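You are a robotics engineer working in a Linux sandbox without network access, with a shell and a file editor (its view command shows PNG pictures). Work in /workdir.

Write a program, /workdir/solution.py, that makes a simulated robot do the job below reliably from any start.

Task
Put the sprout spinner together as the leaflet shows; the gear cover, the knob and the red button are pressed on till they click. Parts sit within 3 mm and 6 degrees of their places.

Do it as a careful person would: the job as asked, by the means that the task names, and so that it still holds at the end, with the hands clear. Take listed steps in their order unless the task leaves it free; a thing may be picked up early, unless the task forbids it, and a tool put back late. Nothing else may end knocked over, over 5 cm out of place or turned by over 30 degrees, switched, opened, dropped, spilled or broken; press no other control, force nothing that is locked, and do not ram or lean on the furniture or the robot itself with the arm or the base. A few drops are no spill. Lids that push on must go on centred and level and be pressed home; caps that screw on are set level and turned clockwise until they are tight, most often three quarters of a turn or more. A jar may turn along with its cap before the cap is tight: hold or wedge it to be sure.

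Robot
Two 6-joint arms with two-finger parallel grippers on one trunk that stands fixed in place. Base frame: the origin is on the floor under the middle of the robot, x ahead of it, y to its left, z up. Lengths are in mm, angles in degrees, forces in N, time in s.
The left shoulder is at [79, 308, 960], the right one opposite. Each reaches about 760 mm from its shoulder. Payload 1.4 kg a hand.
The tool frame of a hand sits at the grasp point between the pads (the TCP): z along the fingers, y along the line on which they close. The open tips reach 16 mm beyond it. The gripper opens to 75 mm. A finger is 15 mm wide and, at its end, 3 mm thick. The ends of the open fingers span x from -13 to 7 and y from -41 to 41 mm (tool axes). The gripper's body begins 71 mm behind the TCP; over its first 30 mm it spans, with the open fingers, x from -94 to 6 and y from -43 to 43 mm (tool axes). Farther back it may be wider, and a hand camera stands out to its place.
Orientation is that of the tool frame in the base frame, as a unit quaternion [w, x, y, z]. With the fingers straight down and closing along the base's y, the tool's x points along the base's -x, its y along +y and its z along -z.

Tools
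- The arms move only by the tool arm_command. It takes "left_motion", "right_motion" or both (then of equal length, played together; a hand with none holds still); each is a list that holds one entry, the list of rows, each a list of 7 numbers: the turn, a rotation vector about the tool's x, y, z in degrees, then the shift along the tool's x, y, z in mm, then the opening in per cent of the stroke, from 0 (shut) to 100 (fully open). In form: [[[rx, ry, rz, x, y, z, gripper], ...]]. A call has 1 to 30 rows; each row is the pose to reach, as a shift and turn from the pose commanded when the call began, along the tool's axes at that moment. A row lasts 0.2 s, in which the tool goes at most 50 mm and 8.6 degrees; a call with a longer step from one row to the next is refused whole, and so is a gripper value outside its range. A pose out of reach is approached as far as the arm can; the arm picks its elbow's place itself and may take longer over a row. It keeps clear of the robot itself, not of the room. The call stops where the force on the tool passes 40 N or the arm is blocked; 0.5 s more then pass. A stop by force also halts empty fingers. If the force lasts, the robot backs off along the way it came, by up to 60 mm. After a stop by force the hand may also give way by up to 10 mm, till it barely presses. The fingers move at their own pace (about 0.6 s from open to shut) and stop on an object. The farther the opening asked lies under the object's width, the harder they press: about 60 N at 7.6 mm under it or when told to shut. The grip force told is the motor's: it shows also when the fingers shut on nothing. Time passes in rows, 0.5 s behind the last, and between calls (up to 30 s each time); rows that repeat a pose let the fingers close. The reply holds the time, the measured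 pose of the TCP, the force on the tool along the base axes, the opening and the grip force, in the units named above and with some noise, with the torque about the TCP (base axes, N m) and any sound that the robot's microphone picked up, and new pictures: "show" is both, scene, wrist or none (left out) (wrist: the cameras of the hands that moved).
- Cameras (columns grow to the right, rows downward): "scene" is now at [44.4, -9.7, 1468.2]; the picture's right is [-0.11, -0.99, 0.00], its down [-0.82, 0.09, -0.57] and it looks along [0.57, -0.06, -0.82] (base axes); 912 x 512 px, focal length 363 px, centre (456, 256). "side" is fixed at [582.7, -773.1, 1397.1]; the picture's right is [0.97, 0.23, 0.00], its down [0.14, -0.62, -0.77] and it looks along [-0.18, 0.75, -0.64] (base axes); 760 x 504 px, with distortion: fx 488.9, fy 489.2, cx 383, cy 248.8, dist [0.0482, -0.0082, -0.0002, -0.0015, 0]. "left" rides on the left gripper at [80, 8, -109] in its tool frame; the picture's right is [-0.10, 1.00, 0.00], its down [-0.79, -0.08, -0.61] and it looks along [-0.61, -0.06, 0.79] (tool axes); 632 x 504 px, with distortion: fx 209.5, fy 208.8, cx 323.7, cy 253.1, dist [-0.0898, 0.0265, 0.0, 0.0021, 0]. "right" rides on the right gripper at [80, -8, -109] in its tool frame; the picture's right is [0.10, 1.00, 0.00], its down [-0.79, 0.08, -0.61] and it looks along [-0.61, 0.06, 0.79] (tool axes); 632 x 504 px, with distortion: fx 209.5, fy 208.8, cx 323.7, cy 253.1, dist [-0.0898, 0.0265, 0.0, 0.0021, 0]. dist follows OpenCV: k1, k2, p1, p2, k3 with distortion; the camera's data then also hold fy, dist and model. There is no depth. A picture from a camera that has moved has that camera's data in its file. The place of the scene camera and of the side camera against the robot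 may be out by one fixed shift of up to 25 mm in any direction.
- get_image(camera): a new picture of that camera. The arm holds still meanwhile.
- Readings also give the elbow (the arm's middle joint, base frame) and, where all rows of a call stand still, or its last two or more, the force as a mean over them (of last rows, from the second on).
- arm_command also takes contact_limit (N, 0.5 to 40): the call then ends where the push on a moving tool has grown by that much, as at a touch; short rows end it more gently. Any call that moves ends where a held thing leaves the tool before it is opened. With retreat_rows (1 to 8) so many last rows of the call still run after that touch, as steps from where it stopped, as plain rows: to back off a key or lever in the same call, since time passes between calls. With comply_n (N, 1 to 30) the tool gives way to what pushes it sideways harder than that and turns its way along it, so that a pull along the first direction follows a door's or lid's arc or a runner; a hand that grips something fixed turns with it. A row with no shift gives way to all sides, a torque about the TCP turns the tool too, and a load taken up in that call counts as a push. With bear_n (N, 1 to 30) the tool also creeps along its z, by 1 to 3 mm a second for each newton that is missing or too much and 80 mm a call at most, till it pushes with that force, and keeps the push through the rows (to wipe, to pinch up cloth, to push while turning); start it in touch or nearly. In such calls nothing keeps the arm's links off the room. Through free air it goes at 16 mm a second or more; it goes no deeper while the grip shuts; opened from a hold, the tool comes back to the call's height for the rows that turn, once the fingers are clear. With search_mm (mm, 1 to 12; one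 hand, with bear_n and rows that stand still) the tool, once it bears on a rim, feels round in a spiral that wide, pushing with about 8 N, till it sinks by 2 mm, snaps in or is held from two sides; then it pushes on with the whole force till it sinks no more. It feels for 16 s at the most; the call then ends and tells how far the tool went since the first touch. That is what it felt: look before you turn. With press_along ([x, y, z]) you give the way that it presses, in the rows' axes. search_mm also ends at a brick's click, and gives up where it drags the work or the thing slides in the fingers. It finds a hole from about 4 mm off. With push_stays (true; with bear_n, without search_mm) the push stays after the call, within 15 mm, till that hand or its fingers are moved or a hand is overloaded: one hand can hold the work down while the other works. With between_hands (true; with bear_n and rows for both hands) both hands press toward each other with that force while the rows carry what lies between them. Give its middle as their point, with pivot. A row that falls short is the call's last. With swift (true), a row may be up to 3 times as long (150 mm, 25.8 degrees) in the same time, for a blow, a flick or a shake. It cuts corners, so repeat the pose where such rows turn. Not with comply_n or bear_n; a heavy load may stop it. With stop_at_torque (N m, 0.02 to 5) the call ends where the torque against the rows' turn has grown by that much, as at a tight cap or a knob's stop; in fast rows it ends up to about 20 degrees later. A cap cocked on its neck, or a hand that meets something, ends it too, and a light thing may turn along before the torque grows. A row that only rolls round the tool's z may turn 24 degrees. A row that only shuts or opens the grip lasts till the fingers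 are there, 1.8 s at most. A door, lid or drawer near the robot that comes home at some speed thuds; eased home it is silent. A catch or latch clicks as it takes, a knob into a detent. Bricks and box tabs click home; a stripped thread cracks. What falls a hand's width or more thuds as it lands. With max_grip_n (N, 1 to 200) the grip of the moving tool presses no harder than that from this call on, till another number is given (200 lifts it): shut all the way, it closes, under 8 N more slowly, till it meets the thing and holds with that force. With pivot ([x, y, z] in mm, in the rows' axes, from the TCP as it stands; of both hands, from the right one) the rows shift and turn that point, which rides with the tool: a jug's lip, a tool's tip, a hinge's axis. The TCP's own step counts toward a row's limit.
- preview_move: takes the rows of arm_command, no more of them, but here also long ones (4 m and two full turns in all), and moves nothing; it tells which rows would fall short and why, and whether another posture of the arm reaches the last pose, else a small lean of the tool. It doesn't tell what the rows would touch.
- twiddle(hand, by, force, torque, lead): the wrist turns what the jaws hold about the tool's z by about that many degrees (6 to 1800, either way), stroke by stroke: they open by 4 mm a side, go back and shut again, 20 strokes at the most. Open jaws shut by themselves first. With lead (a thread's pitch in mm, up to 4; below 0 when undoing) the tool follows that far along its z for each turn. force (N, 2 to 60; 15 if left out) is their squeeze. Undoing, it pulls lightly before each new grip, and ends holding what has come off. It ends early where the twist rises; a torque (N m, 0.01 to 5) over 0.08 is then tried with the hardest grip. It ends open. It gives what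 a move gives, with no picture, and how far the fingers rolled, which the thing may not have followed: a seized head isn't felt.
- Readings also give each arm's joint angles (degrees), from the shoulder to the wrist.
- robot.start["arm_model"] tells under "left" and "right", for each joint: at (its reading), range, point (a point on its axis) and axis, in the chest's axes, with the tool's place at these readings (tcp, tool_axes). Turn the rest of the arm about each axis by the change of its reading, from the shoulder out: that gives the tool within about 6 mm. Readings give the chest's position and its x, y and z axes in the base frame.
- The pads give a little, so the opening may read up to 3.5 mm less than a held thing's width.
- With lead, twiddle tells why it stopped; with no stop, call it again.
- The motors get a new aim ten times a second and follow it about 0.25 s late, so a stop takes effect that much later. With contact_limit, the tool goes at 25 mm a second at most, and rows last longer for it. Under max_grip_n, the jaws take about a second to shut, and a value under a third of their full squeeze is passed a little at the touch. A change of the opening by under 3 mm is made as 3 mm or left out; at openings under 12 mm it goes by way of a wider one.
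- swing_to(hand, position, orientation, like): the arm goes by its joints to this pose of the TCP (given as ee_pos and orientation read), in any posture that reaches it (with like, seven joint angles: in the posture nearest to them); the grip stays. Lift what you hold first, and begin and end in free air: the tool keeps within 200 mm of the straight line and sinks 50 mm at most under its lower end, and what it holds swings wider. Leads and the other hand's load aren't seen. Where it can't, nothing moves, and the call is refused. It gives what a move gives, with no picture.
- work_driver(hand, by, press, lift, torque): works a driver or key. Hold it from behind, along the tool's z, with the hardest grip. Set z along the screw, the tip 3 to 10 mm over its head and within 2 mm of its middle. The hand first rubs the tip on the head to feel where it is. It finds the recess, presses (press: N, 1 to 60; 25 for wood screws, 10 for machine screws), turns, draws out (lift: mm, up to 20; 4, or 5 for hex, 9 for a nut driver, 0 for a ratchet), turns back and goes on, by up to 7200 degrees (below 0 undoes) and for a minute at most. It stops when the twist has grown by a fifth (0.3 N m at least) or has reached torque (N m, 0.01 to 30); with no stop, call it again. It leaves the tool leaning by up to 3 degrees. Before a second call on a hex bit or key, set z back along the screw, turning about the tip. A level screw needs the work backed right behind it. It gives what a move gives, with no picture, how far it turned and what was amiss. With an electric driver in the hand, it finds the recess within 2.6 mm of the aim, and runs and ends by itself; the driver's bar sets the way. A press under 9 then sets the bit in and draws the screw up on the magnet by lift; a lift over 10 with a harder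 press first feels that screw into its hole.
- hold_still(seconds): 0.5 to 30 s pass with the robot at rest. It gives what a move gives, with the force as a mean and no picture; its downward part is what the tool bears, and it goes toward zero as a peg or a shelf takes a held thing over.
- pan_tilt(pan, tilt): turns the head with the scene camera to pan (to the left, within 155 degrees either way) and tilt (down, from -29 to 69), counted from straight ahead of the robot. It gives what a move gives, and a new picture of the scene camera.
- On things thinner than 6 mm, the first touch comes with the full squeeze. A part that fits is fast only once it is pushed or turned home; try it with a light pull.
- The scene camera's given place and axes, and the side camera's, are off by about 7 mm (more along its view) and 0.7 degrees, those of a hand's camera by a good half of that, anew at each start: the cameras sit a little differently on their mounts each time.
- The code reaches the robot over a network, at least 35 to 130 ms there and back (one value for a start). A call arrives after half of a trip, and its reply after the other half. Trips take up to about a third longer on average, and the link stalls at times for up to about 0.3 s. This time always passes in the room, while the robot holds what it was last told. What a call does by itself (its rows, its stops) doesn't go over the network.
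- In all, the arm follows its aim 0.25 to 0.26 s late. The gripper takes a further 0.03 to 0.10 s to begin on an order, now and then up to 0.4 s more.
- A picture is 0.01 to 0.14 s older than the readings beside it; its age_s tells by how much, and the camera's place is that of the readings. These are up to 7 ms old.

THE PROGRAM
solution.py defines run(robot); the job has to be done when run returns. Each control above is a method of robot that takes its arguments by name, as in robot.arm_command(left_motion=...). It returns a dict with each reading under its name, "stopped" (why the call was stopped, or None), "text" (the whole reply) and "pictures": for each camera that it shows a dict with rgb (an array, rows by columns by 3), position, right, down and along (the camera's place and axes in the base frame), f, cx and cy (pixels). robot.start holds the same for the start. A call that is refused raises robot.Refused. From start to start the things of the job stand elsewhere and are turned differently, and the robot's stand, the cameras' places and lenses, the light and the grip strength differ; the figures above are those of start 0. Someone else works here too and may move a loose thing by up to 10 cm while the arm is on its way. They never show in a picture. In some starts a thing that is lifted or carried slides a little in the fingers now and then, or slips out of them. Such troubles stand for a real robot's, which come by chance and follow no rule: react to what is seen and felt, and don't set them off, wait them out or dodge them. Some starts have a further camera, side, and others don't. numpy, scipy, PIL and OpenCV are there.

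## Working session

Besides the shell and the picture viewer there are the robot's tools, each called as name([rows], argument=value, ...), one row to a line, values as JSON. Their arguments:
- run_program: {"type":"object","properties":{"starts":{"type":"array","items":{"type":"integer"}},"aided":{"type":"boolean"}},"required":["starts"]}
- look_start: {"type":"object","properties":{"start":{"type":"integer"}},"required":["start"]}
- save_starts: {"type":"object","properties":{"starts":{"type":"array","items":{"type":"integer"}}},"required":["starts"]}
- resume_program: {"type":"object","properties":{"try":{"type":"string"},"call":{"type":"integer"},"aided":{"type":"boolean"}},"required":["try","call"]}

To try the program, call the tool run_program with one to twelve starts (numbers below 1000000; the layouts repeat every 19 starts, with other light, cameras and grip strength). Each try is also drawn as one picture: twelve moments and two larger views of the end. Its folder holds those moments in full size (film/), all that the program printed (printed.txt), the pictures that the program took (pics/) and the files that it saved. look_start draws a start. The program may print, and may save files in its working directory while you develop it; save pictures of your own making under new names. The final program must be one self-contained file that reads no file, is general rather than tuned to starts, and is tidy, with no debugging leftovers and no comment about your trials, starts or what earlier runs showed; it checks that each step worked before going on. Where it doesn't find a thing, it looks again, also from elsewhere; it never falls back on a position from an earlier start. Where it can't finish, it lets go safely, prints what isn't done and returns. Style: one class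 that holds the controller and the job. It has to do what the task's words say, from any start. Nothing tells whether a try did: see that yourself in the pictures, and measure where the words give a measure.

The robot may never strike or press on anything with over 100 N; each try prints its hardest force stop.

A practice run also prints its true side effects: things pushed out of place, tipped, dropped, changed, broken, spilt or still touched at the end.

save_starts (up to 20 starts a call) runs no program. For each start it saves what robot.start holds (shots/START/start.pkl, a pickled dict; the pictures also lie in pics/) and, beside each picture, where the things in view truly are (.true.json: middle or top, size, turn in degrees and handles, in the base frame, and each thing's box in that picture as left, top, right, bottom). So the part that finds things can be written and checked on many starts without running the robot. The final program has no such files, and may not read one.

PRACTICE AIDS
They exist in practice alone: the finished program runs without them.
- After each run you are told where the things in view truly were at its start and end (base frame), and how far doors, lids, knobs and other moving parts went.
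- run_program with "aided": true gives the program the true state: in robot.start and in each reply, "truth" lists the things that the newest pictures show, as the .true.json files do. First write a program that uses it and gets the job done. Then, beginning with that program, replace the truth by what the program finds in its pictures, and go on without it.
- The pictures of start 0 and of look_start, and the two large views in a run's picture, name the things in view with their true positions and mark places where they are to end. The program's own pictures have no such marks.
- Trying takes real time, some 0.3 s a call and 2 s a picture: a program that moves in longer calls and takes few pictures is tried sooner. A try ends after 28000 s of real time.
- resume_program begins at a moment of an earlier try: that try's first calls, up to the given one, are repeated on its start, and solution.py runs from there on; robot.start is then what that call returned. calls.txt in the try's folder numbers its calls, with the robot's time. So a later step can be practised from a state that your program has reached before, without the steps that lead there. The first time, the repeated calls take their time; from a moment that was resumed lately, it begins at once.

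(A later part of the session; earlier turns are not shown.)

```bash
cd /workdir; cat src/a_geometry.py src/c_vision.py consts.py
```

```text
"""Puts the sprout spinner together in the order of its leaflet."""
from types import SimpleNamespace as Record

import cv2
import numpy as np
from scipy.spatial import ConvexHull
from scipy.spatial.transform import Rotation

cv2.setNumThreads(1)

# ---------------------------------------------------------------- poses (4 x 4, mm)

UP = np.array([0.0, 0.0, 1.0])
DEG = np.pi / 180


def rot(vector):
    return cv2.Rodrigues(np.asarray(vector, float))[0]


def rotvec(R):
    return Rotation.from_matrix(R[:3, :3]).as_rotvec()


def rz(degrees):
    return rot([0, 0, degrees * DEG])


def pose(R=np.eye(3), p=(0, 0, 0)):
    T = np.eye(4)
    T[:3, :3], T[:3, 3] = R[:3, :3], p
    return T


def shift(x=0.0, y=0.0, z=0.0):
    return pose(p=(x, y, z))


def inv(T):
    return pose(T[:3, :3].T, -T[:3, :3].T @ T[:3, 3])


def apply(T, points):
    return np.asarray(points, float) @ T[:3, :3].T + T[:3, 3]


def nudge(T, d):
    """T shifted by d[:3] and turned about its own origin by d[3:], both in the outer axes."""
    return pose(rot(d[3:]) @ T[:3, :3], T[:3, 3] + d[:3])


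def gap(A, B):
    """The nudge that takes B to A."""
    return np.r_[A[:3, 3] - B[:3, 3], rotvec(A[:3, :3] @ B[:3, :3].T)]


def norm(v):
    return np.linalg.norm(v, axis=-1)


def unit(v):
    v = np.asarray(v, float)
    return v / (norm(v)[..., None] + 1e-12)


def skew(v):
    return np.array([[0, -v[2], v[1]], [v[2], 0, -v[0]], [-v[1], v[0], 0]])


def square_up(M):
    u, _, v = np.linalg.svd(M)
    return u @ v


def wrap(degrees, period=360.0):
    return (degrees + period / 2) % period - period / 2


def heading(v):
    return np.arctan2(v[1], v[0]) / DEG


def angle(a, b):
    return np.arccos(np.clip(unit(a) @ unit(b), -1, 1)) / DEG


def turn_onto(a, b):
    """The shortest rotation that takes direction a to direction b."""
    return rot(unit(np.cross(a, b) + 1e-9) * angle(a, b) * DEG)


# ---------------------------------------------------------------- solids and their edges


def lathe(profile, at=(0, 0), cut=False):
    """A counter-clockwise (radius, height) outline turned about an upright axis."""
    return Record(kind="lathe", outline=list(profile), at=np.array([*at, 0.0]), cut=cut)


def rod(r, z0, z1, at=(0, 0), bevel=0.0, cut=False):
    top = [(r, z1 - bevel), (r - bevel, z1)] if bevel else [(r, z1)]
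    return lathe([(0, z0), (r, z0), *top, (0, z1)], at, cut)


def prism(outline, z0, z1, cut=False):
    return Record(kind="prism", outline=list(outline), z0=z0, z1=z1, cut=cut)


def box(x0, x1, y0, y1, z0, z1, cut=False):
    return prism([(x0, y0), (x1, y0), (x1, y1), (x0, y1)], z0, z1, cut)


def cube(side, z0, z1, cut=False):
    return box(-side / 2, side / 2, -side / 2, side / 2, z0, z1, cut)


def cog(teeth, root, tip, root_width, tip_width, z0, z1, phase=0.0):
    tooth = np.array([(root, -root_width / 2), (tip, -tip_width / 2), (tip, tip_width / 2), (root, root_width / 2)])
    return prism([tuple(p) for k in range(teeth) for p in tooth @ rz(phase + 360 * k / teeth)[:2, :2].T], z0, z1)


def hull(points):
    return Record(kind="hull", points=np.array(points, float), planes=ConvexHull(points).equations, cut=False)


def sides(outline):
    return zip(outline, outline[1:] + outline[:1])


def in_outline(outline, x, y):
    inside = np.zeros(np.broadcast(x, y).shape, bool)
    for (a, b), (c, d) in sides(outline):
        if b != d:
            inside ^= ((b > y) != (d > y)) & (x < a + (y - b) * (c - a) / (d - b))
    return inside


def in_solids(solids, x, y, z):
    inside = np.zeros(np.broadcast(x, y, z).shape, bool)
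    for s in solids:
        if s.kind == "lathe":
            here = in_outline(s.outline, np.hypot(x - s.at[0], y - s.at[1]) + 1e-6, z)
        elif s.kind == "prism":
            here = in_outline(s.outline, x, y) & ((z >= s.z0) & (z <= s.z1))
        else:
            here = np.ones_like(inside)
            for a, b, c, d in s.planes:
                here &= a * x + b * y + c * z + d <= 0
        inside = inside & ~here if s.cut else inside | here
    return inside


def edge_points(solids, count):
    """Points and tangents along all edges, and the cones that show an outline; count(length, size) spaces them."""
    P, T, cones = [np.zeros((0, 3))], [np.zeros((0, 3))], []
    for s in solids:
        if s.kind == "lathe":
            for (r, z), (r1, z1) in sides(s.outline):
                if r > 0:
                    n = count(2 * np.pi * r, 2 * r)
                    t = (np.arange(n) + 0.5) * 2 * np.pi / n
                    P.append(s.at + np.c_[r * np.cos(t), r * np.sin(t), np.full(n, z)])
                    T.append(np.c_[-np.sin(t), np.cos(t), 0 * t])
                if r + r1 > 0 and z1 > z and not s.cut:
                    cones.append((s.at, r, z, r1, z1, count(z1 - z, z1 - z)))
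        elif s.kind == "prism":
            for p, q in sides(s.outline):
                for u, v in np.array([[(*p, s.z0), (*q, s.z0)], [(*p, s.z1), (*q, s.z1)], [(*p, s.z0), (*p, s.z1)]]):
                    n = count(norm(v - u), norm(v - u))
                    P.append(u + np.outer((np.arange(n) + 0.5) / n, v - u))
                    T.append(np.tile(unit(v - u), (n, 1)))
    return np.vstack(P), np.vstack(T), cones


def make_shape(solids, colour, cell=0.4, step=1.3, ground=False):
    """A body as a grid of filled cells, with its sharp edges and the normals of the two faces at each."""
    P, T, cones = edge_points(solids, lambda length, size: max(1, int(length / (step * (1 + size / 90)))))
    corners = np.vstack([P] + [s.points for s in solids if s.kind == "hull"])
    low = corners.min(0) - 2 * cell
    cells = np.ceil((corners.max(0) + 2 * cell - low) / cell).astype(int) + 1
    grid = in_solids(solids, *np.ix_(*[(low[i] + cell * np.arange(cells[i])).astype(np.float32) for i in range(3)]))
    across = unit(np.cross(T, [0.31, 0.53, 0.79]))
    t = (np.arange(36) + 0.3) * np.pi / 18
    ring = across[:, None] * np.cos(t)[:, None] + np.cross(T, across)[:, None] * np.sin(t)[:, None]
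    filled = in_solids(solids, *np.moveaxis(P[:, None] + 0.25 * ring, -1, 0))
    share = filled.mean(1)
    keep = (share > 0.05) & (share < 0.9) & (abs(share - 0.5) > 0.04)
    N = -unit((ring * filled[..., None]).sum(1))
    return Record(P=P[keep], T=T[keep], N=N[keep], bend=np.pi * (0.5 - share[keep]), keep=keep, cones=cones,
                  grid=grid, low=low, high=low + cell * (cells - 1), cell=cell, colour=np.array(colour, float),
                  ground=ground)


def contours(shape, eye):
    """Sharp edges and outlines of round faces as seen from eye: points, tangents, outward normals, bends."""
    P, T, N, bend = [shape.P], [shape.T], [shape.N], [shape.bend]
    for at, r0, z0, r1, z1, n in shape.cones:
        e, slope, f = eye - at, (r1 - r0) / (z1 - z0), (np.arange(n) + 0.5) / n
        cosine = (r0 + slope * (e[2] - z0)) / max(np.hypot(*e[:2]), 1e-6)
        for side in (-1, 1):
            t = np.arctan2(e[1], e[0]) + side * np.arccos(np.clip(cosine, -1, 1))
            out = np.array([np.cos(t), np.sin(t), 0])
            P.append(at + np.outer(r0 + f * (r1 - r0), out) + np.outer(z0 + f * (z1 - z0), UP))
            T.append(np.tile(unit(out * slope + UP), (n, 1)))
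            N.append(np.tile(unit(out - slope * UP) * (1 if abs(cosine) < 1 else -1), (n, 1)))
            bend.append(np.full(n, 0.3))
    return np.vstack(P), np.vstack(T), np.vstack(N), np.concatenate(bend)


def filled_at(shape, X):
    i = np.clip(np.rint((X - shape.low) / shape.cell).astype(np.int32), 0, np.array(shape.grid.shape) - 1)
    return shape.grid[i[..., 0], i[..., 1], i[..., 2]]


def first_hit(shape, A, B):
    """The share of each way from A to B at which it enters the shape; inf where it doesn't."""
    D = np.where(abs(B - A) < 1e-9, 1e-9, B - A)
    a, b = (shape.low - A) / D, (shape.high - A) / D
    t0, t1 = np.maximum(np.minimum(a, b).max(1), 0), np.minimum(np.maximum(a, b).min(1), 1)
    near, hit = t1 > t0, np.full(len(A), np.inf)
    if near.any():
        n = int(np.clip(((t1 - t0) * norm(D))[near].max() / (2.5 * shape.cell), 4, 90))
        t = t0[near, None] + (t1 - t0)[near, None] * np.linspace(0, 1, n) ** 1.3
        hit[near] = np.where(filled_at(shape, A[near, None] + t[..., None] * D[near, None]), t, np.inf).min(1)
    return hit


# ---------------------------------------------------------------- pictures


def make_view(picture):
    axes = np.array([picture["right"], picture["down"], picture["along"]], float).T
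    return Record(image=cv2.GaussianBlur(picture["rgb"].astype(np.float32), (0, 0), 0.6),
                  focal=np.array([picture["f"], picture.get("fy", picture["f"])]),
                  centre=np.array([picture["cx"], picture["cy"]]),
                  dist=np.array(picture.get("dist", np.zeros(5)), float),
                  told=pose(square_up(axes), picture["position"]))


def project(view, X):
    """Pixels of points in the camera's frame."""
    x, y = np.moveaxis(X[..., :2] / np.maximum(X[..., 2:], 1), -1, 0)
    k1, k2, p1, p2, k3 = view.dist
    r = np.minimum(x * x + y * y, 8)
    g = 1 + r * (k1 + r * (k2 + r * k3))
    bent = [x * g + 2 * p1 * x * y + p2 * (r + 2 * x * x), y * g + p1 * (r + 2 * y * y) + 2 * p2 * x * y]
    return np.stack(bent, -1) * view.focal + view.centre


def rays(view, pixels):
    pixels = np.asarray(pixels, float)
    X = np.concatenate([(pixels - view.centre) / view.focal, np.ones(pixels.shape[:-1] + (1,))], -1)
    for _ in range(12):
        X[..., :2] += 0.8 * (pixels - project(view, X)) / view.focal
    return unit(X)


def sample(image, pixels):
    pixels = np.asarray(pixels, np.float32)
    return cv2.remap(image, pixels[..., 0], pixels[..., 1], cv2.INTER_LINEAR, borderMode=cv2.BORDER_REPLICATE)


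def in_picture(view, X, margin=6):
    u, (rows, columns) = project(view, X), view.image.shape[:2]
    return (X[..., 2] > 15) & (u > margin).all(-1) & (u < (columns - margin, rows - margin)).all(-1)


def expected_edges(view, shape, T, others, up, limit=420):
    """The edges of a shape at T that the camera sees, and the step in colour that each should show.

    others holds (shape, pose) of what may stand before or behind it; all is in the camera's frame.
    """
    eye = inv(T)[:3, 3]
    P, tangent, N, bend = contours(shape, eye)
    chosen = np.nonzero(in_picture(view, apply(T, P)))[0]
    chosen = chosen[::1 + len(chosen) // (3 * limit)]
    start = P[chosen] + N[chosen] * 1.6 * shape.cell
    chosen = chosen[np.isinf(first_hit(shape, start, np.broadcast_to(eye, start.shape)))]
    whole = len(chosen)
    for other, at in others:
        if other.ground:
            continue
        X = apply(inv(at) @ T, P[chosen] + N[chosen] * 0.8 + unit(eye - P[chosen]) * 2.0)
        chosen = chosen[np.isinf(first_hit(other, X, np.broadcast_to(inv(at)[:3, 3], X.shape)))]
    shown = len(chosen) / max(whole, 1)
    chosen = chosen[np.linspace(0, len(chosen) - 1, min(len(chosen), limit)).astype(int)]
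    P, tangent, N, bend = P[chosen], tangent[chosen], N[chosen], bend[chosen, None]
    sight = unit(P - eye)
    right = np.cross(sight, tangent)
    clear = norm(right) > 0.35
    right = unit(right)
    across = np.cross(N, tangent)
    start = P + (N * 0.7 + right * np.sign((right * N).sum(1))[:, None]) * 1.6 * shape.cell
    depth, behind = np.full(len(P), 1.0), np.tile(TABLE, (len(P), 1)).astype(float)
    for other, at in [(shape, T), *others]:
        to = inv(at) @ T
        hit = first_hit(other, apply(to, start), apply(to, start + 300 * sight))
        behind[hit < depth] = other.colour * (0.75 if other is shape else 0.9)
        depth = np.minimum(depth, hit)
    colours = [behind.copy(), behind.copy()]
    for side in (-1, 1):
        normal = N * np.cos(bend) + side * across * np.sin(bend)
        spread = side * across * np.cos(bend) - N * np.sin(bend)
        lit = shape.colour * (0.55 + 0.45 * np.clip(normal @ (T[:3, :3].T @ up), -0.3, 1))[:, None]
        facing, on_right = (normal * sight).sum(1) < -0.03, (spread * right).sum(1) > 0
        colours[1][facing & on_right] = lit[facing & on_right]
        colours[0][facing & ~on_right] = lit[facing & ~on_right]
    step = np.log(colours[1] + DARK) - np.log(colours[0] + DARK)
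    filters = step @ COLOUR_METRIC
    contrast = (filters * step).sum(1)
    good = clear & (contrast > 0.12)
    return Record(P=P[good], tangent=tangent[good], filters=(filters / (contrast[:, None] + 1e-9))[good],
                  trust=np.minimum(np.sqrt(contrast[good]) / 1.5, 1), shown=shown, index=chosen[good])


def edge_slopes(view, edges, T):
    """Pixels and normals of the edges, and how far a nudge of T moves each along its normal."""
    X = apply(T, edges.P)
    u = project(view, X)
    t = unit(project(view, X + 0.2 * edges.tangent @ T[:3, :3].T) - u)
    n = np.c_[-t[:, 1], t[:, 0]]
    G = np.stack([((project(view, X + 0.01 * e) - u) * n).sum(1) / 0.01 for e in np.eye(3)], 1)
    return u, n, np.c_[G, np.cross(X - T[:3, 3], G)]


def edge_response(view, edges, u, n, reach):
    """For each edge and each half pixel across it: the step found there, as a share of the expected one."""
    offsets = np.arange(-reach - 1, reach + 1.01, 0.5)
    line = u[:, None] + offsets[:, None] * n[:, None]
    along = np.c_[n[:, 1], -n[:, 0]][:, None]
    colour = sum(sample(view.image, line + a * along) for a in (-0.7, 0.7)) / 2 + DARK
    if reach > 3:
        level = (np.log(colour) * edges.filters[:, None]).sum(2)
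    else:
        level = (colour * (edges.filters / colour.mean(1))[:, None]).sum(2)
    return 1.6 * (level[:, 4:] - level[:, :-4])


def fit_edges(view, edges, T, prior, covariance, search=True):
    """The pose near the prior at which the edges lie on the picture's, with what the picture tells of it."""
    stiffness = np.linalg.inv(covariance)
    if search:
        spread, dice = np.linalg.cholesky(covariance), np.random.RandomState(0)
        for scale in (1.0, 0.55, 0.3, 0.15):
            u, n, J = edge_slopes(view, edges, T)
            pixels = scale * np.median(norm(J @ spread))
            if pixels < 0.45:
                break
            few, reach = slice(None, None, 1 + len(u) // 220), int(np.clip(3.5 * pixels, 4, 24))
            found = np.clip(edge_response(view, edges, u, n, reach)[few], 0, 0.7) * edges.trust[few, None]
            found = cv2.GaussianBlur(found.astype(np.float32), (0, 1), 0.3 + 0.5 * pixels)
            tries = np.vstack([np.zeros(6), dice.randn(900, 6) @ spread.T * scale * 1.2])
            at = np.clip(np.rint((tries @ J[few].T + reach) * 2), 0, 4 * reach).astype(int)
            off = tries + gap(T, prior)
            score = found[np.arange(len(found)), at].mean(1) - 0.0015 * ((off @ stiffness) * off).sum(1)
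            T = nudge(T, tries[score.argmax()])
    for width in (1.5, 1.0, 0.7, 0.7):
        u, n, J = edge_slopes(view, edges, T)
        found, offsets = edge_response(view, edges, u, n, 3), np.arange(-2.5, 2.6, 0.5)
        a, b, c = found[:, :-2], found[:, 1:-1], found[:, 2:]
        merit = np.where((b > a) & (b >= c) & (b > 0.08), np.minimum(b, 1) * np.exp(-(offsets / width) ** 2 / 4), 0)
        best = (np.arange(len(u)), merit.argmax(1))
        miss = (offsets + 0.25 * (a - c) / np.minimum(a - 2 * b + c, -1e-6))[best]
        strength = np.where(merit[best] > 0, np.minimum(b[best] / 0.5, 1), 0)
        step = np.zeros(6)
        for _ in range(3):
            left = miss - J @ step
            weight = edges.trust * strength / (1 + (left / (0.6 * width)) ** 2) ** 2
            told = J.T @ (J * weight[:, None]) / EDGE_NOISE ** 2
            pull = J.T @ (weight * miss) / EDGE_NOISE ** 2
            step = np.linalg.solve(told + stiffness, pull - stiffness @ gap(T, prior))
        T = nudge(T, step)
    agree = edges.trust * strength * np.exp(-(miss - J @ step) ** 2 / 1.0)
    return Record(T=T, told=told, pull=pull - told @ step, quality=agree.sum() / edges.trust.sum(),
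                  weight=weight, miss=miss - J @ step, normals=n, count=edges.trust.sum())
WHITE, TABLE, WOOD = (185, 185, 183), (170, 170, 165), (155, 118, 78)
GREEN, YELLOW, RED, GREY, BLACK = (85, 135, 25), (170, 122, 15), (160, 16, 14), (60, 62, 68), (30, 30, 30)
DARK = 25.0
COLOUR_METRIC = np.linalg.inv(0.3 ** 2 + 0.12 ** 2 * np.eye(3))
EDGE_NOISE = 0.7
```

```bash
cd /workdir; cat models.py ba.py t3.py kin.py dev1.py lib0.py
```

```text
import json,os
for _f in ('src/a_geometry.py','consts.py','src/c_vision.py'): exec(compile(open('/workdir/'+_f).read(),_f,'exec'))
def m_lid(R=75,t=3,H=15,fl=3,ex=86,er=10,eh=3.6,et=3,ew=7,hole=6.5,gx=32,gr=3.6,gh=13,bx=-48,br=3.5,bh=11,ry=30.5,rw=2,r0=-13,r1=45,rh=6):
    S=[lathe([(hole,0),(R,0),(R,H),(R-t,H),(R-t,fl),(hole,fl)]),rod(gr,fl,gh,(gx,0)),rod(br,fl,bh,(bx,0))]
    for s in (-1,1): S+=[box(s*(R-2),s*ex,-ew,ew,0,et),rod(er,0,et,(s*ex,0)),rod(eh,0,et,(s*ex,0),cut=True),box(r0,r1,s*ry-rw/2,s*ry+rw/2,fl,rh)]
    return S
def m_bowl(R=60,fl=3,sr=12,sh=6,pr=4,ph=18,ex=86,e0=74,e1=97,ew=11,z0=73,z1=76,er=3,eh=87):
    S=[rod(R,0,fl),rod(sr,fl,sh),rod(pr,sh,ph,bevel=1.5)]
    for s in (-1,1): S+=[box(s*e0,s*e1,-ew,ew,z0,z1),rod(er,z1,eh,(s*ex,0),bevel=1)]
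    return S
def m_basket(R=63,Ri=59,H=54,rz_=51,rw=61.5,rb=48,fl=3,tr=7.5,ti=4.6,th=14):
    return [lathe([(ti,0),(rb,0),(rw,rz_),(R,rz_),(R,H),(Ri,H),(rb-2,fl),(tr,fl),(tr,th),(ti,th)])]
def m_plate(R=63,z0=4,z1=7,hr=10,H=19,s=8.6,sk=57):
    return [lathe([(0,0),(sk,0),(sk,z0),(R,z0),(R,z1),(hr,z1),(hr,H),(0,H)]),cube(s,z1+2,H,cut=True)]
def m_small(root=7.5,tip=12,w0=2.8,w1=.9,z0=13,H=21,s=8,ph=0):
    return [cog(10,root,tip,w0,w1,z0,H,ph),cube(s,0,z0)]
def m_large(root=19.5,tip=24,w0=2.8,w1=.9,t=8,r=7,z1=20,H=30,s=10,ph=0):
    return [cog(22,root,tip,w0,w1,0,t,ph),rod(r,t,z1),cube(s,z1,H)]
def m_cover(x0=-40,x1=40,w=29,H=15,hx=11,hr=8,t=2):
    return [box(x0,x1,-w,w,0,H),box(x0+t,x1-t,t-w,w-t,0,H-t,cut=True),rod(hr,H-t,H,(hx,0),cut=True)]
def m_crank(R=12,H=11,s=10.6,L=44,r=10,w=7,z0=5,pr=3.5,ph=23):
    return [rod(R,0,H),box(0,L,-w,w,z0,H),rod(r,z0,H,(L,0)),rod(pr,H,ph,(L,0)),cube(s,0,H,cut=True)]
def m_knob(r0=8.5,R=11.5,z1=21,r2=7.5,H=26):
    return [lathe([(0,0),(r0,0),(R,z1),(r2,H),(0,H)])]
def m_button(R=10,z1=13,r2=8,H=15):
    return [lathe([(0,0),(R,0),(R,z1),(r2,H),(0,H)])]
def m_board(L=400,W=150,H=16): return [box(-L,L,-W,W,-H,0)]
def m_ring(R=14,r=6,H=15): return [lathe([(r,0),(R,0),(R,H),(r,H)])]
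import inspect
M=dict(lid=(m_lid,WHITE,.5,'spinner lid'),bowl=(m_bowl,WHITE,.8,'spinner bowl'),basket=(m_basket,GREEN,.8,'spinner basket'),plate=(m_plate,GREY,.6,'drive plate'),
 small=(m_small,YELLOW,.25,'small gear'),large=(m_large,YELLOW,.3,'large gear'),cover=(m_cover,GREEN,.4,'gear cover'),crank=(m_crank,GREY,.3,'spinner crank'),
 knob=(m_knob,GREEN,.3,'crank knob'),button=(m_button,RED,.3,'brake button'),board=(m_board,WOOD,2.,'spinner board'),ring=(m_ring,WOOD,.4,None))
PAR={k:{n:p.default for n,p in inspect.signature(v[0]).parameters.items()} for k,v in M.items()}
if os.path.exists('/workdir/par.json'):
    for k,v in json.load(open('/workdir/par.json')).items(): PAR[k].update({a:b for a,b in v.items() if a in PAR[k]})
def shape_of(k,**ch): return make_shape(M[k][0](**{**PAR[k],**ch}),M[k][1],M[k][2],ground=k=='board')
def finger(side,grow=0.):
    g=grow
    near=[(x,y,z) for x,z,t in ((6.5+g,16+g,2.2),(-3.5-g,16+g,2.2),(6.5+g,-12,7.6),(-29-g,-12,7.6)) for y in (-g*.5,t+g)]
    far=[(x,y,z) for x,z,t in ((6.5+g,-12,7.6),(-29-g,-12,7.6),(6.5+g,-58,26),(-72-g,-58,26)) for y in (-g*.5,t+g)]
    return make_shape([hull(np.array(p)*(1,side,1)) for p in (near,far)],BLACK,.8)
def gam(im,g=.7): return (255*(np.clip(im,0,255)/255.)**g).astype(np.uint8)
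def draw(v,items,c,half,n=500,g=.7):
    "items: list of (points in camera frame, colour)"
    z=unit(c); x=unit(np.cross([0,-1,0],z)); y=np.cross(z,x); gr=(np.arange(n)-n/2)*2*half/n
    im=gam(cv2.remap(v.image,*np.moveaxis(project(v,c+gr[None,:,None]*x+gr[:,None,None]*y).astype(np.float32),-1,0),cv2.INTER_CUBIC),g)
    for X,col in items:
        X=X*(norm(c)/(X@z))[:,None]-c
        for a,b in zip(X@x,X@y):
            if abs(a)<half and abs(b)<half: cv2.circle(im,(int(16*(a/half*n/2+n/2)),int(16*(b/half*n/2+n/2))),14,col,-1,cv2.LINE_AA,4)
    return im
def true_poses(T):
    W={}
    for k,v in M.items():
        if v[3] in T and not T[v[3]]['tilt']:
            t=T[v[3]]; W[k]=pose(rz(t['yaw']),[*t['centre'][:2],t['foot_top_z'][0]])
    if 'board' in W: W['board'][2,3]=756; W['ring']=W['board']@shift(130,-85,0)
    if 'crank' in W: W['crank']=W['crank']@shift(-21,0,0)
    return W
from t3 import *
import scipy.sparse as sp, scipy.sparse.linalg as sl
def variants(k,base):
    counts=[]
    def cnt(length,size): counts.append(max(1,int(length/(1.3*(1+size/90))))); return counts[-1]
    edge_points(M[k][0](**PAR[k]),cnt); out={}
    for n in PAR[k]:
        it=iter(counts); P,T,cones=edge_points(M[k][0](**{**PAR[k],n:PAR[k][n]+.01}),lambda a,b:next(it))
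        if len(P)!=len(base.keep) or len(cones)!=len(base.cones): continue
        out[n]=Record(P=P[base.keep],T=T[base.keep],N=base.N,bend=base.bend,cones=cones)
    return out
def scene_fit(v,o,h,W,C,names,cv,search=True):
    "C: camera pose guess; returns camera pose"
    H=pose(q2R(o[h+'_orientation']),o[h+'_ee_pos']); O=pose(p=(C@inv(v.told)@H)[:3,3]); T0=inv(C)@O
    for it in range(2 if search else 1):
        I=inv(C); E={}
        for k in W:
            if k not in names: continue
            c=apply(I@W[k],(SH[k].low+SH[k].high)/2)
            if k!='board' and (norm(c)>380 or not in_picture(v,c,-30)): continue
            oth=hand_others(o,h,v)+[(SH[j],I@W[j]) for j in W if j!=k and (j=='board' or k=='board' or norm(W[j][:3,3]-W[k][:3,3])<260)]
            e=expected_edges(v,SH[k],I@W[k],oth,I[:3,2],300)
            if len(e.P)>15: E[k]=e
        if not E: return None
        e=Record(P=np.vstack([apply(inv(O)@W[k],e.P) for k,e in E.items()]),tangent=np.vstack([e.tangent@W[k][:3,:3].T for k,e in E.items()]),filters=np.vstack([e.filters for e in E.values()]),trust=np.concatenate([e.trust for e in E.values()]))
        f=fit_edges(v,e,inv(C)@O,T0,cv,search=search and it==0); Cp=C; C=O@inv(f.T)
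    return C,Cp,E,f
FIX={'lid':['R','H'],'bowl':['e1','eh'],'basket':['H'],'plate':['R','H'],'small':['H'],'large':['H'],'cover':['x0','x1','w','H','t'],'crank':['ph'],'knob':['H'],'button':['H'],'board':['L','W','H']}
def bundle(views,Ws,names,iters=3,free=True):
  for it in range(iters):
    VAR={k:variants(k,SH[k]) for k in names}; col={}; R,Cc,Vv,b,wt=[],[],[],[],[]; n0=0; Q={}
    def cols(key,n):
        if key not in col: col[key]=sum(len(c) for c in col.values())+np.arange(n)
        return col[key]
    for i,a in enumerate(views):
        W=Ws[a.s]; v=make_view(a.o['pictures'][a.h]); r=scene_fit(v,a.o,a.h,W,a.C,names,cov(.7,.3),False)
        if r is None: continue
        a.C,Cp,E,f=r; a.q=f.quality; I=inv(a.C); k0=0
        for k,e in E.items():
            s=slice(k0,k0+len(e.P)); k0+=len(e.P); Tc=I@W[k]; u,n,J=edge_slopes(v,e,Tc); G=J[:,:3]; Gw=G@I[:3,:3]; X=apply(W[k],e.P)
            Q.setdefault(k,[]).append(f.weight[s].sum()/e.trust.sum())
            blocks=[(cols(('v',i),6),-np.c_[Gw,np.cross(X-a.C[:3,3],Gw)]),(cols(('o',a.s,k),3),np.c_[Gw[:,:2],np.cross(X-W[k][:3,3],Gw)[:,2]])]
            eye=inv(I@W[k] if 0 else inv(Cp)@W[k])[:3,3]
            for pn,sh in VAR[k].items():
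                if free and pn not in FIX.get(k,[]): blocks.append((cols(('p',k,pn),1),(((contours(sh,eye)[0][e.index]-e.P)/.01@W[k][:3,:3].T)*Gw).sum(1)[:,None]))
            for c,B in blocks: R.append(np.repeat(n0+np.arange(len(B)),len(c))); Cc.append(np.tile(c,len(B))); Vv.append(B.ravel())
            b.append(f.miss[s]); wt.append(f.weight[s]); n0+=len(e.P)
    A=sp.csr_matrix((np.concatenate(Vv),(np.concatenate(R),np.concatenate(Cc)))); b=np.concatenate(b); wt=np.concatenate(wt)
    H=(A.T@sp.diags(wt)@A).toarray(); g=A.T@(wt*b)
    for key,c in col.items():
        if key[0]=='v': H[c,c]+=[.02]*3+[500]*3
        if key[0]=='p': H[c,c]+=3
        if key[0]=='o':
            k=np.array([6,6,1500. if key[2]!='board' else 1e7]); H[c,c]+=k; g[c]-=k*gap(Ws[key[1]][key[2]],W0[key[1]][key[2]])[[0,1,5]]
    x=np.linalg.solve(H,g)
    for key,c in col.items():
        if key[0]=='v': views[key[1]].C=nudge(views[key[1]].C,x[c])
        if key[0]=='p': PAR[key[1]][key[2]]=round(float(PAR[key[1]][key[2]]+x[c[0]]),2)
        if key[0]=='o': Ws[key[1]][key[2]]=nudge(Ws[key[1]][key[2]],np.r_[x[c[:2]],0,0,0,x[c[2]]])
    for k in names: SH[k]=shape_of(k)
    print('iter',it,'rms',np.sqrt((wt*b*b).sum()/wt.sum()).round(3),{k:round(float(np.mean(q)),2) for k,q in Q.items()})
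W0={}
if __name__=='__main__':
    views=[]; Ws={}
    for run,s in (('006_start2',2),('006_start4',4),('006_start7',7)):
        S=pickle.load(open(f'runs/{run}/shots.pkl','rb')); T=truth(s)
        for o in S: T.update({t['name']:t for t in o.get('truth',[])})
        Ws[s]=true_poses(T); W0[s]=dict(Ws[s]); prev=None
        for o in S:
            if o['tag']!='cal': continue
            h=o['hand']; v=make_view(o['pictures'][h]); best=None
            for k in range(4):
                C0=v.told if k==0 else nudge(v.told,np.random.randn(6)*np.r_[5,5,5,[.025]*3])
                r=scene_fit(v,o,h,Ws[s],C0,list(M),cov(7,2.5))
                if r and (best is None or r[3].quality>best[3].quality): best=r
            if best is None: continue
            print(s,h,np.round(o[h+'_joint angles']),gap(best[0],v.told)*np.r_[1,1,1,[57.3]*3],round(best[3].quality,2),int(best[3].count))
            views.append(Record(s=s,h=h,o=o,C=best[0],q=best[3].quality))
    pickle.dump((views,Ws,W0),open('v/views.pkl','wb'))
from lib0 import *; from models import *; import time,sys
from dev1 import q2R
np.set_printoptions(suppress=True,linewidth=200,precision=2)
t=time.time(); SH={k:shape_of(k) for k in M}; FG={s:finger(s,2.5) for s in (-1,1)}; BODY=make_shape([hull([(x,y,z) for x in (-95,12) for y in (-70,70) for z in (-200,-55)])],BLACK,2.); print(time.time()-t)
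def hand_others(o,h,v):
    H=inv(v.told)@pose(q2R(o[h+'_orientation']),o[h+'_ee_pos']); w=o[h+'_gripper_width']
    return [(FG[s],H@shift(0,s*w/2,0)) for s in (-1,1)]+[(BODY,H)]
def cov(p,r): return np.diag([p*p]*3+[(r*DEG)**2]*3)
def fitone(v,k,Tc,others,up,C):
    T=Tc
    for it in range(2):
        e=expected_edges(v,SH[k],T,others,up)
        if len(e.P)<15: return None,None
        f=fit_edges(v,e,T,Tc,C,search=it==0); T=f.T
    return f,e
if __name__=='__main__':
  ims=[]
  for run,s,names in (('004_start2',2,('lid','bowl','large','crank','knob','cover')),('005_start18',18,('small','button','plate','basket'))):
    S=pickle.load(open(f'runs/{run}/shots.pkl','rb')); W=true_poses(truth(s))
    for k in names:
      L=[o for o in S if o['tag']==M[k][3] and (s==18 or o['hand']=='right')]
      for o in (L[1],L[2]):
        h=o['hand']; v=make_view(o['pictures'][h]); I=inv(v.told); t=time.time()
        f,e=fitone(v,k,I@W[k],hand_others(o,h,v)+[(SH['board'],I@W['board'])],I[:3,2],cov(7,3)); print(k,len(e.P),round(f.quality,2),gap(f.T,I@W[k])*np.r_[1,1,1,[57.3]*3],round(time.time()-t,2))
        c=(SH[k].low+SH[k].high)/2
        ims.append(draw(v,[(apply(f.T,e.P),(255,0,255))],apply(f.T,c),.47*norm(SH[k].high-SH[k].low),400))
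  save('v/a.png',grid(ims,4))
import numpy as np
from scipy.spatial.transform import Rotation as Rot
def rot(w): return Rot.from_rotvec(w).as_matrix()
class Arm:
    def __init__(s,m,chest=np.array([0,0,960.])):
        k=[0,1,3,4,5,6]; s.k=k
        s.at=np.radians(m['at'])[k]; s.rng=np.radians(m['range'])[k]
        s.pt=np.array(m['point'])[k]+chest; s.ax=np.array(m['axis'])[k]; s.ax/=np.linalg.norm(s.ax,axis=1)[:,None]
        s.tcp=np.array(m['tcp'])+chest; u,_,v=np.linalg.svd(np.array(m['tool_axes']).T); s.R=u@v
    def fk(s,q):
        R=np.eye(3);t=np.zeros(3);A=[];P=[]
        for i in range(6):
            A.append(R@s.ax[i]);P.append(R@s.pt[i]+t)
            Ri=rot(s.ax[i]*(q[i]-s.at[i])); t=t+R@(s.pt[i]-Ri@s.pt[i]); R=R@Ri
        return R@s.tcp+t,R@s.R,np.array(A),np.array(P)
    def ik(s,p,R,q=None):
        q=np.radians([0,25,70,45,90,0.]) if q is None else q.copy()
        for it in range(60):
            p0,R0,A,P=s.fk(q)
            e=np.r_[p-p0,200*Rot.from_matrix(R@R0.T).as_rotvec()]
            if np.linalg.norm(e)<.05: break
            J=np.vstack([np.cross(A,p0-P).T,200*A.T])
            dq=np.linalg.solve(J.T@J+25*np.eye(6),J.T@e); dq*=min(1,.4/np.abs(dq).max())
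            q=np.clip(q+dq,s.rng[:,0],s.rng[:,1])
        return q,np.linalg.norm(e)
import pickle, time
from vis import *
from kin import Arm
DOWN=np.diag([-1.,1,-1])
def ori(yaw=0,tilt=0,roll=0): return rz(yaw)@rot([0,-np.radians(tilt),0])@DOWN@rot([0,0,-np.radians(roll)])
def q2R(q): return Rot.from_quat([q[1],q[2],q[3],q[0]]).as_matrix()
def radial(h,p): return np.degrees(np.arctan2(p[1]-(300 if h=='left' else -300),p[0]-60))
class J:
    def __init__(s,r):
        s.r=r; s.last=r.start; s.A={h:Arm(r.start['arm_model'][h]) for h in ('left','right')}
        s.cmd={h:s.meas(h) for h in s.A}; s.g={h:r.start[h+'_gripper_width']/.75 for h in s.A}; s.log=[]
        s.g={h:min(100,round(g)) for h,g in s.g.items()}
    def meas(s,h): return pose(q2R(s.last[h+'_orientation']),s.last[h+'_ee_pos'])
    def ik(s,h,T,q=None):
        if q is None: q=np.radians([radial(h,T[:3,3])*(1 if h=='right' else -1),30,90,40,90,0])
        return s.A[h].ik(T[:3,3],T[:3,:3],q)
    def fk(s,h,q): p,R=s.A[h].fk(q)[:2]; return pose(R,p)
    def ok(s,h,T):
        q,e=s.ik(h,T); return e<.5 and q[2]>np.radians(42) and abs(q[3])<np.radians(84) and abs(q[5])<np.radians(112)
    def auto(s,h,p,t0=0,dy=0,roll=0):
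        for t in range(int(t0),90,2):
            T=pose(ori(radial(h,p)+dy,t,roll),p)
            if s.ok(h,T): return T
        raise Exception('no reach %s'%p)
    def send(s,h,Ts,g=None,tag='',**k):
        g=s.g[h] if g is None else g; s.g[h]=g; I=inv(s.cmd[h])
        rows=[[float(x) for x in (*np.degrees(rotvec((I@T)[:3,:3])),*(I@T)[:3,3],g)] for T in Ts]
        t=time.time(); o=s.r.arm_command(**{h+'_motion':[rows]},**k); s.last=o; s.cmd[h]=Ts[-1]
        if 'reach' in o['text'] or o['stopped']:
            print(h,tag,o['stopped'],[l for l in o['text'].split('\n') if 'reach' in l]); s.cmd[h]=s.meas(h)
        s.log.append(dict(o,tag=tag,hand=h,cmd=Ts[-1],rows=Ts,kw=k,g=g,wall=time.time()-t)); return o
    def go(s,h,T,hold=2,**k):
        q0,_=s.ik(h,s.cmd[h]); q1,_=s.ik(h,T,q0)
        for n in range(1,29):
            P=[s.fk(h,q0+(q1-q0)*i/n) for i in range(n+1)]
            if max(max(np.linalg.norm((x-y)[:3,3])/35,np.linalg.norm(rotvec(x[:3,:3].T@y[:3,:3]))/np.radians(7)) for x,y in zip(P,P[1:]))<1: break
        return s.send(h,P[1:-1]+[T]*(1+hold),**k)
    def line(s,h,T,step=10,hold=2,**k):
        T0=s.cmd[h]; w=rotvec(T0[:3,:3].T@T[:3,:3]); d=(T-T0)[:3,3]
        n=min(30-hold,int(max(np.linalg.norm(d)/step,np.degrees(np.linalg.norm(w))/6))+1)
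        return s.send(h,[pose(T0[:3,:3]@rot(w*i/n),T0[:3,3]+d*i/n) for i in range(1,n+1)]+[T]*hold,**k)
    def pic(s,cam,tag=''):
        o=s.r.get_image(camera=cam); s.log.append(dict(o,tag=tag,hand=cam)); return o
    def dump(s): pickle.dump(s.log,open('shots.pkl','wb'))
import pickle, json, numpy as np, cv2
def load(s): return pickle.load(open(f'/workdir/shots/{s}/start.pkl','rb'))
def truth(s):
    T={}
    import glob
    for f in glob.glob(f'/workdir/shots/{s}/pics/*.true.json'):
        for t in json.load(open(f))['things']: T[t['name']]=t
    return T
def save(n,rgb): cv2.imwrite(n,np.ascontiguousarray(rgb[...,::-1]))
def camK(p):
    return np.array([[p['f'],0,p['cx']],[0,p.get('fy',p['f']),p['cy']],[0,0,1.]]), np.array(p.get('dist',np.zeros(5)),float)
def camR(p): return np.array([p['right'],p['down'],p['along']],float)
def proj(p,X):
    K,D=camK(p); Xc=(np.array(X,float).reshape(-1,3)-p['position'])@camR(p).T
    return cv2.projectPoints(Xc,np.zeros(3),np.zeros(3),K,D)[0].reshape(-1,2)
def ortho(p,c,ex,ey,w,h,s):
    u,v=np.meshgrid((np.arange(w)-w/2)*s,(np.arange(h)-h/2)*s)
    X=np.array(c)+u[...,None]*np.array(ex)+v[...,None]*np.array(ey)
    m=proj(p,X).reshape(h,w,2).astype(np.float32)
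    return cv2.remap(p['rgb'],m[...,0],m[...,1],cv2.INTER_CUBIC)
def virt(p,c,half,n=400):
    "undistorted view looking at c, upright"
    z=np.array(c,float)-p['position']; z/=np.linalg.norm(z); x=-np.array(p['right']); x=x-z*(x@z); x/=np.linalg.norm(x); y=np.cross(z,x)
    return ortho(p,c,x,y,n,n,2*half/n)
def grid(ims,n):
    ims=list(ims)
    while len(ims)%n: ims.append(ims[0]*0)
    return np.vstack([np.hstack(ims[i:i+n]) for i in range(0,len(ims),n)])
def gam(im,g=.7): return (255*(im/255.)**g).astype(np.uint8)
```

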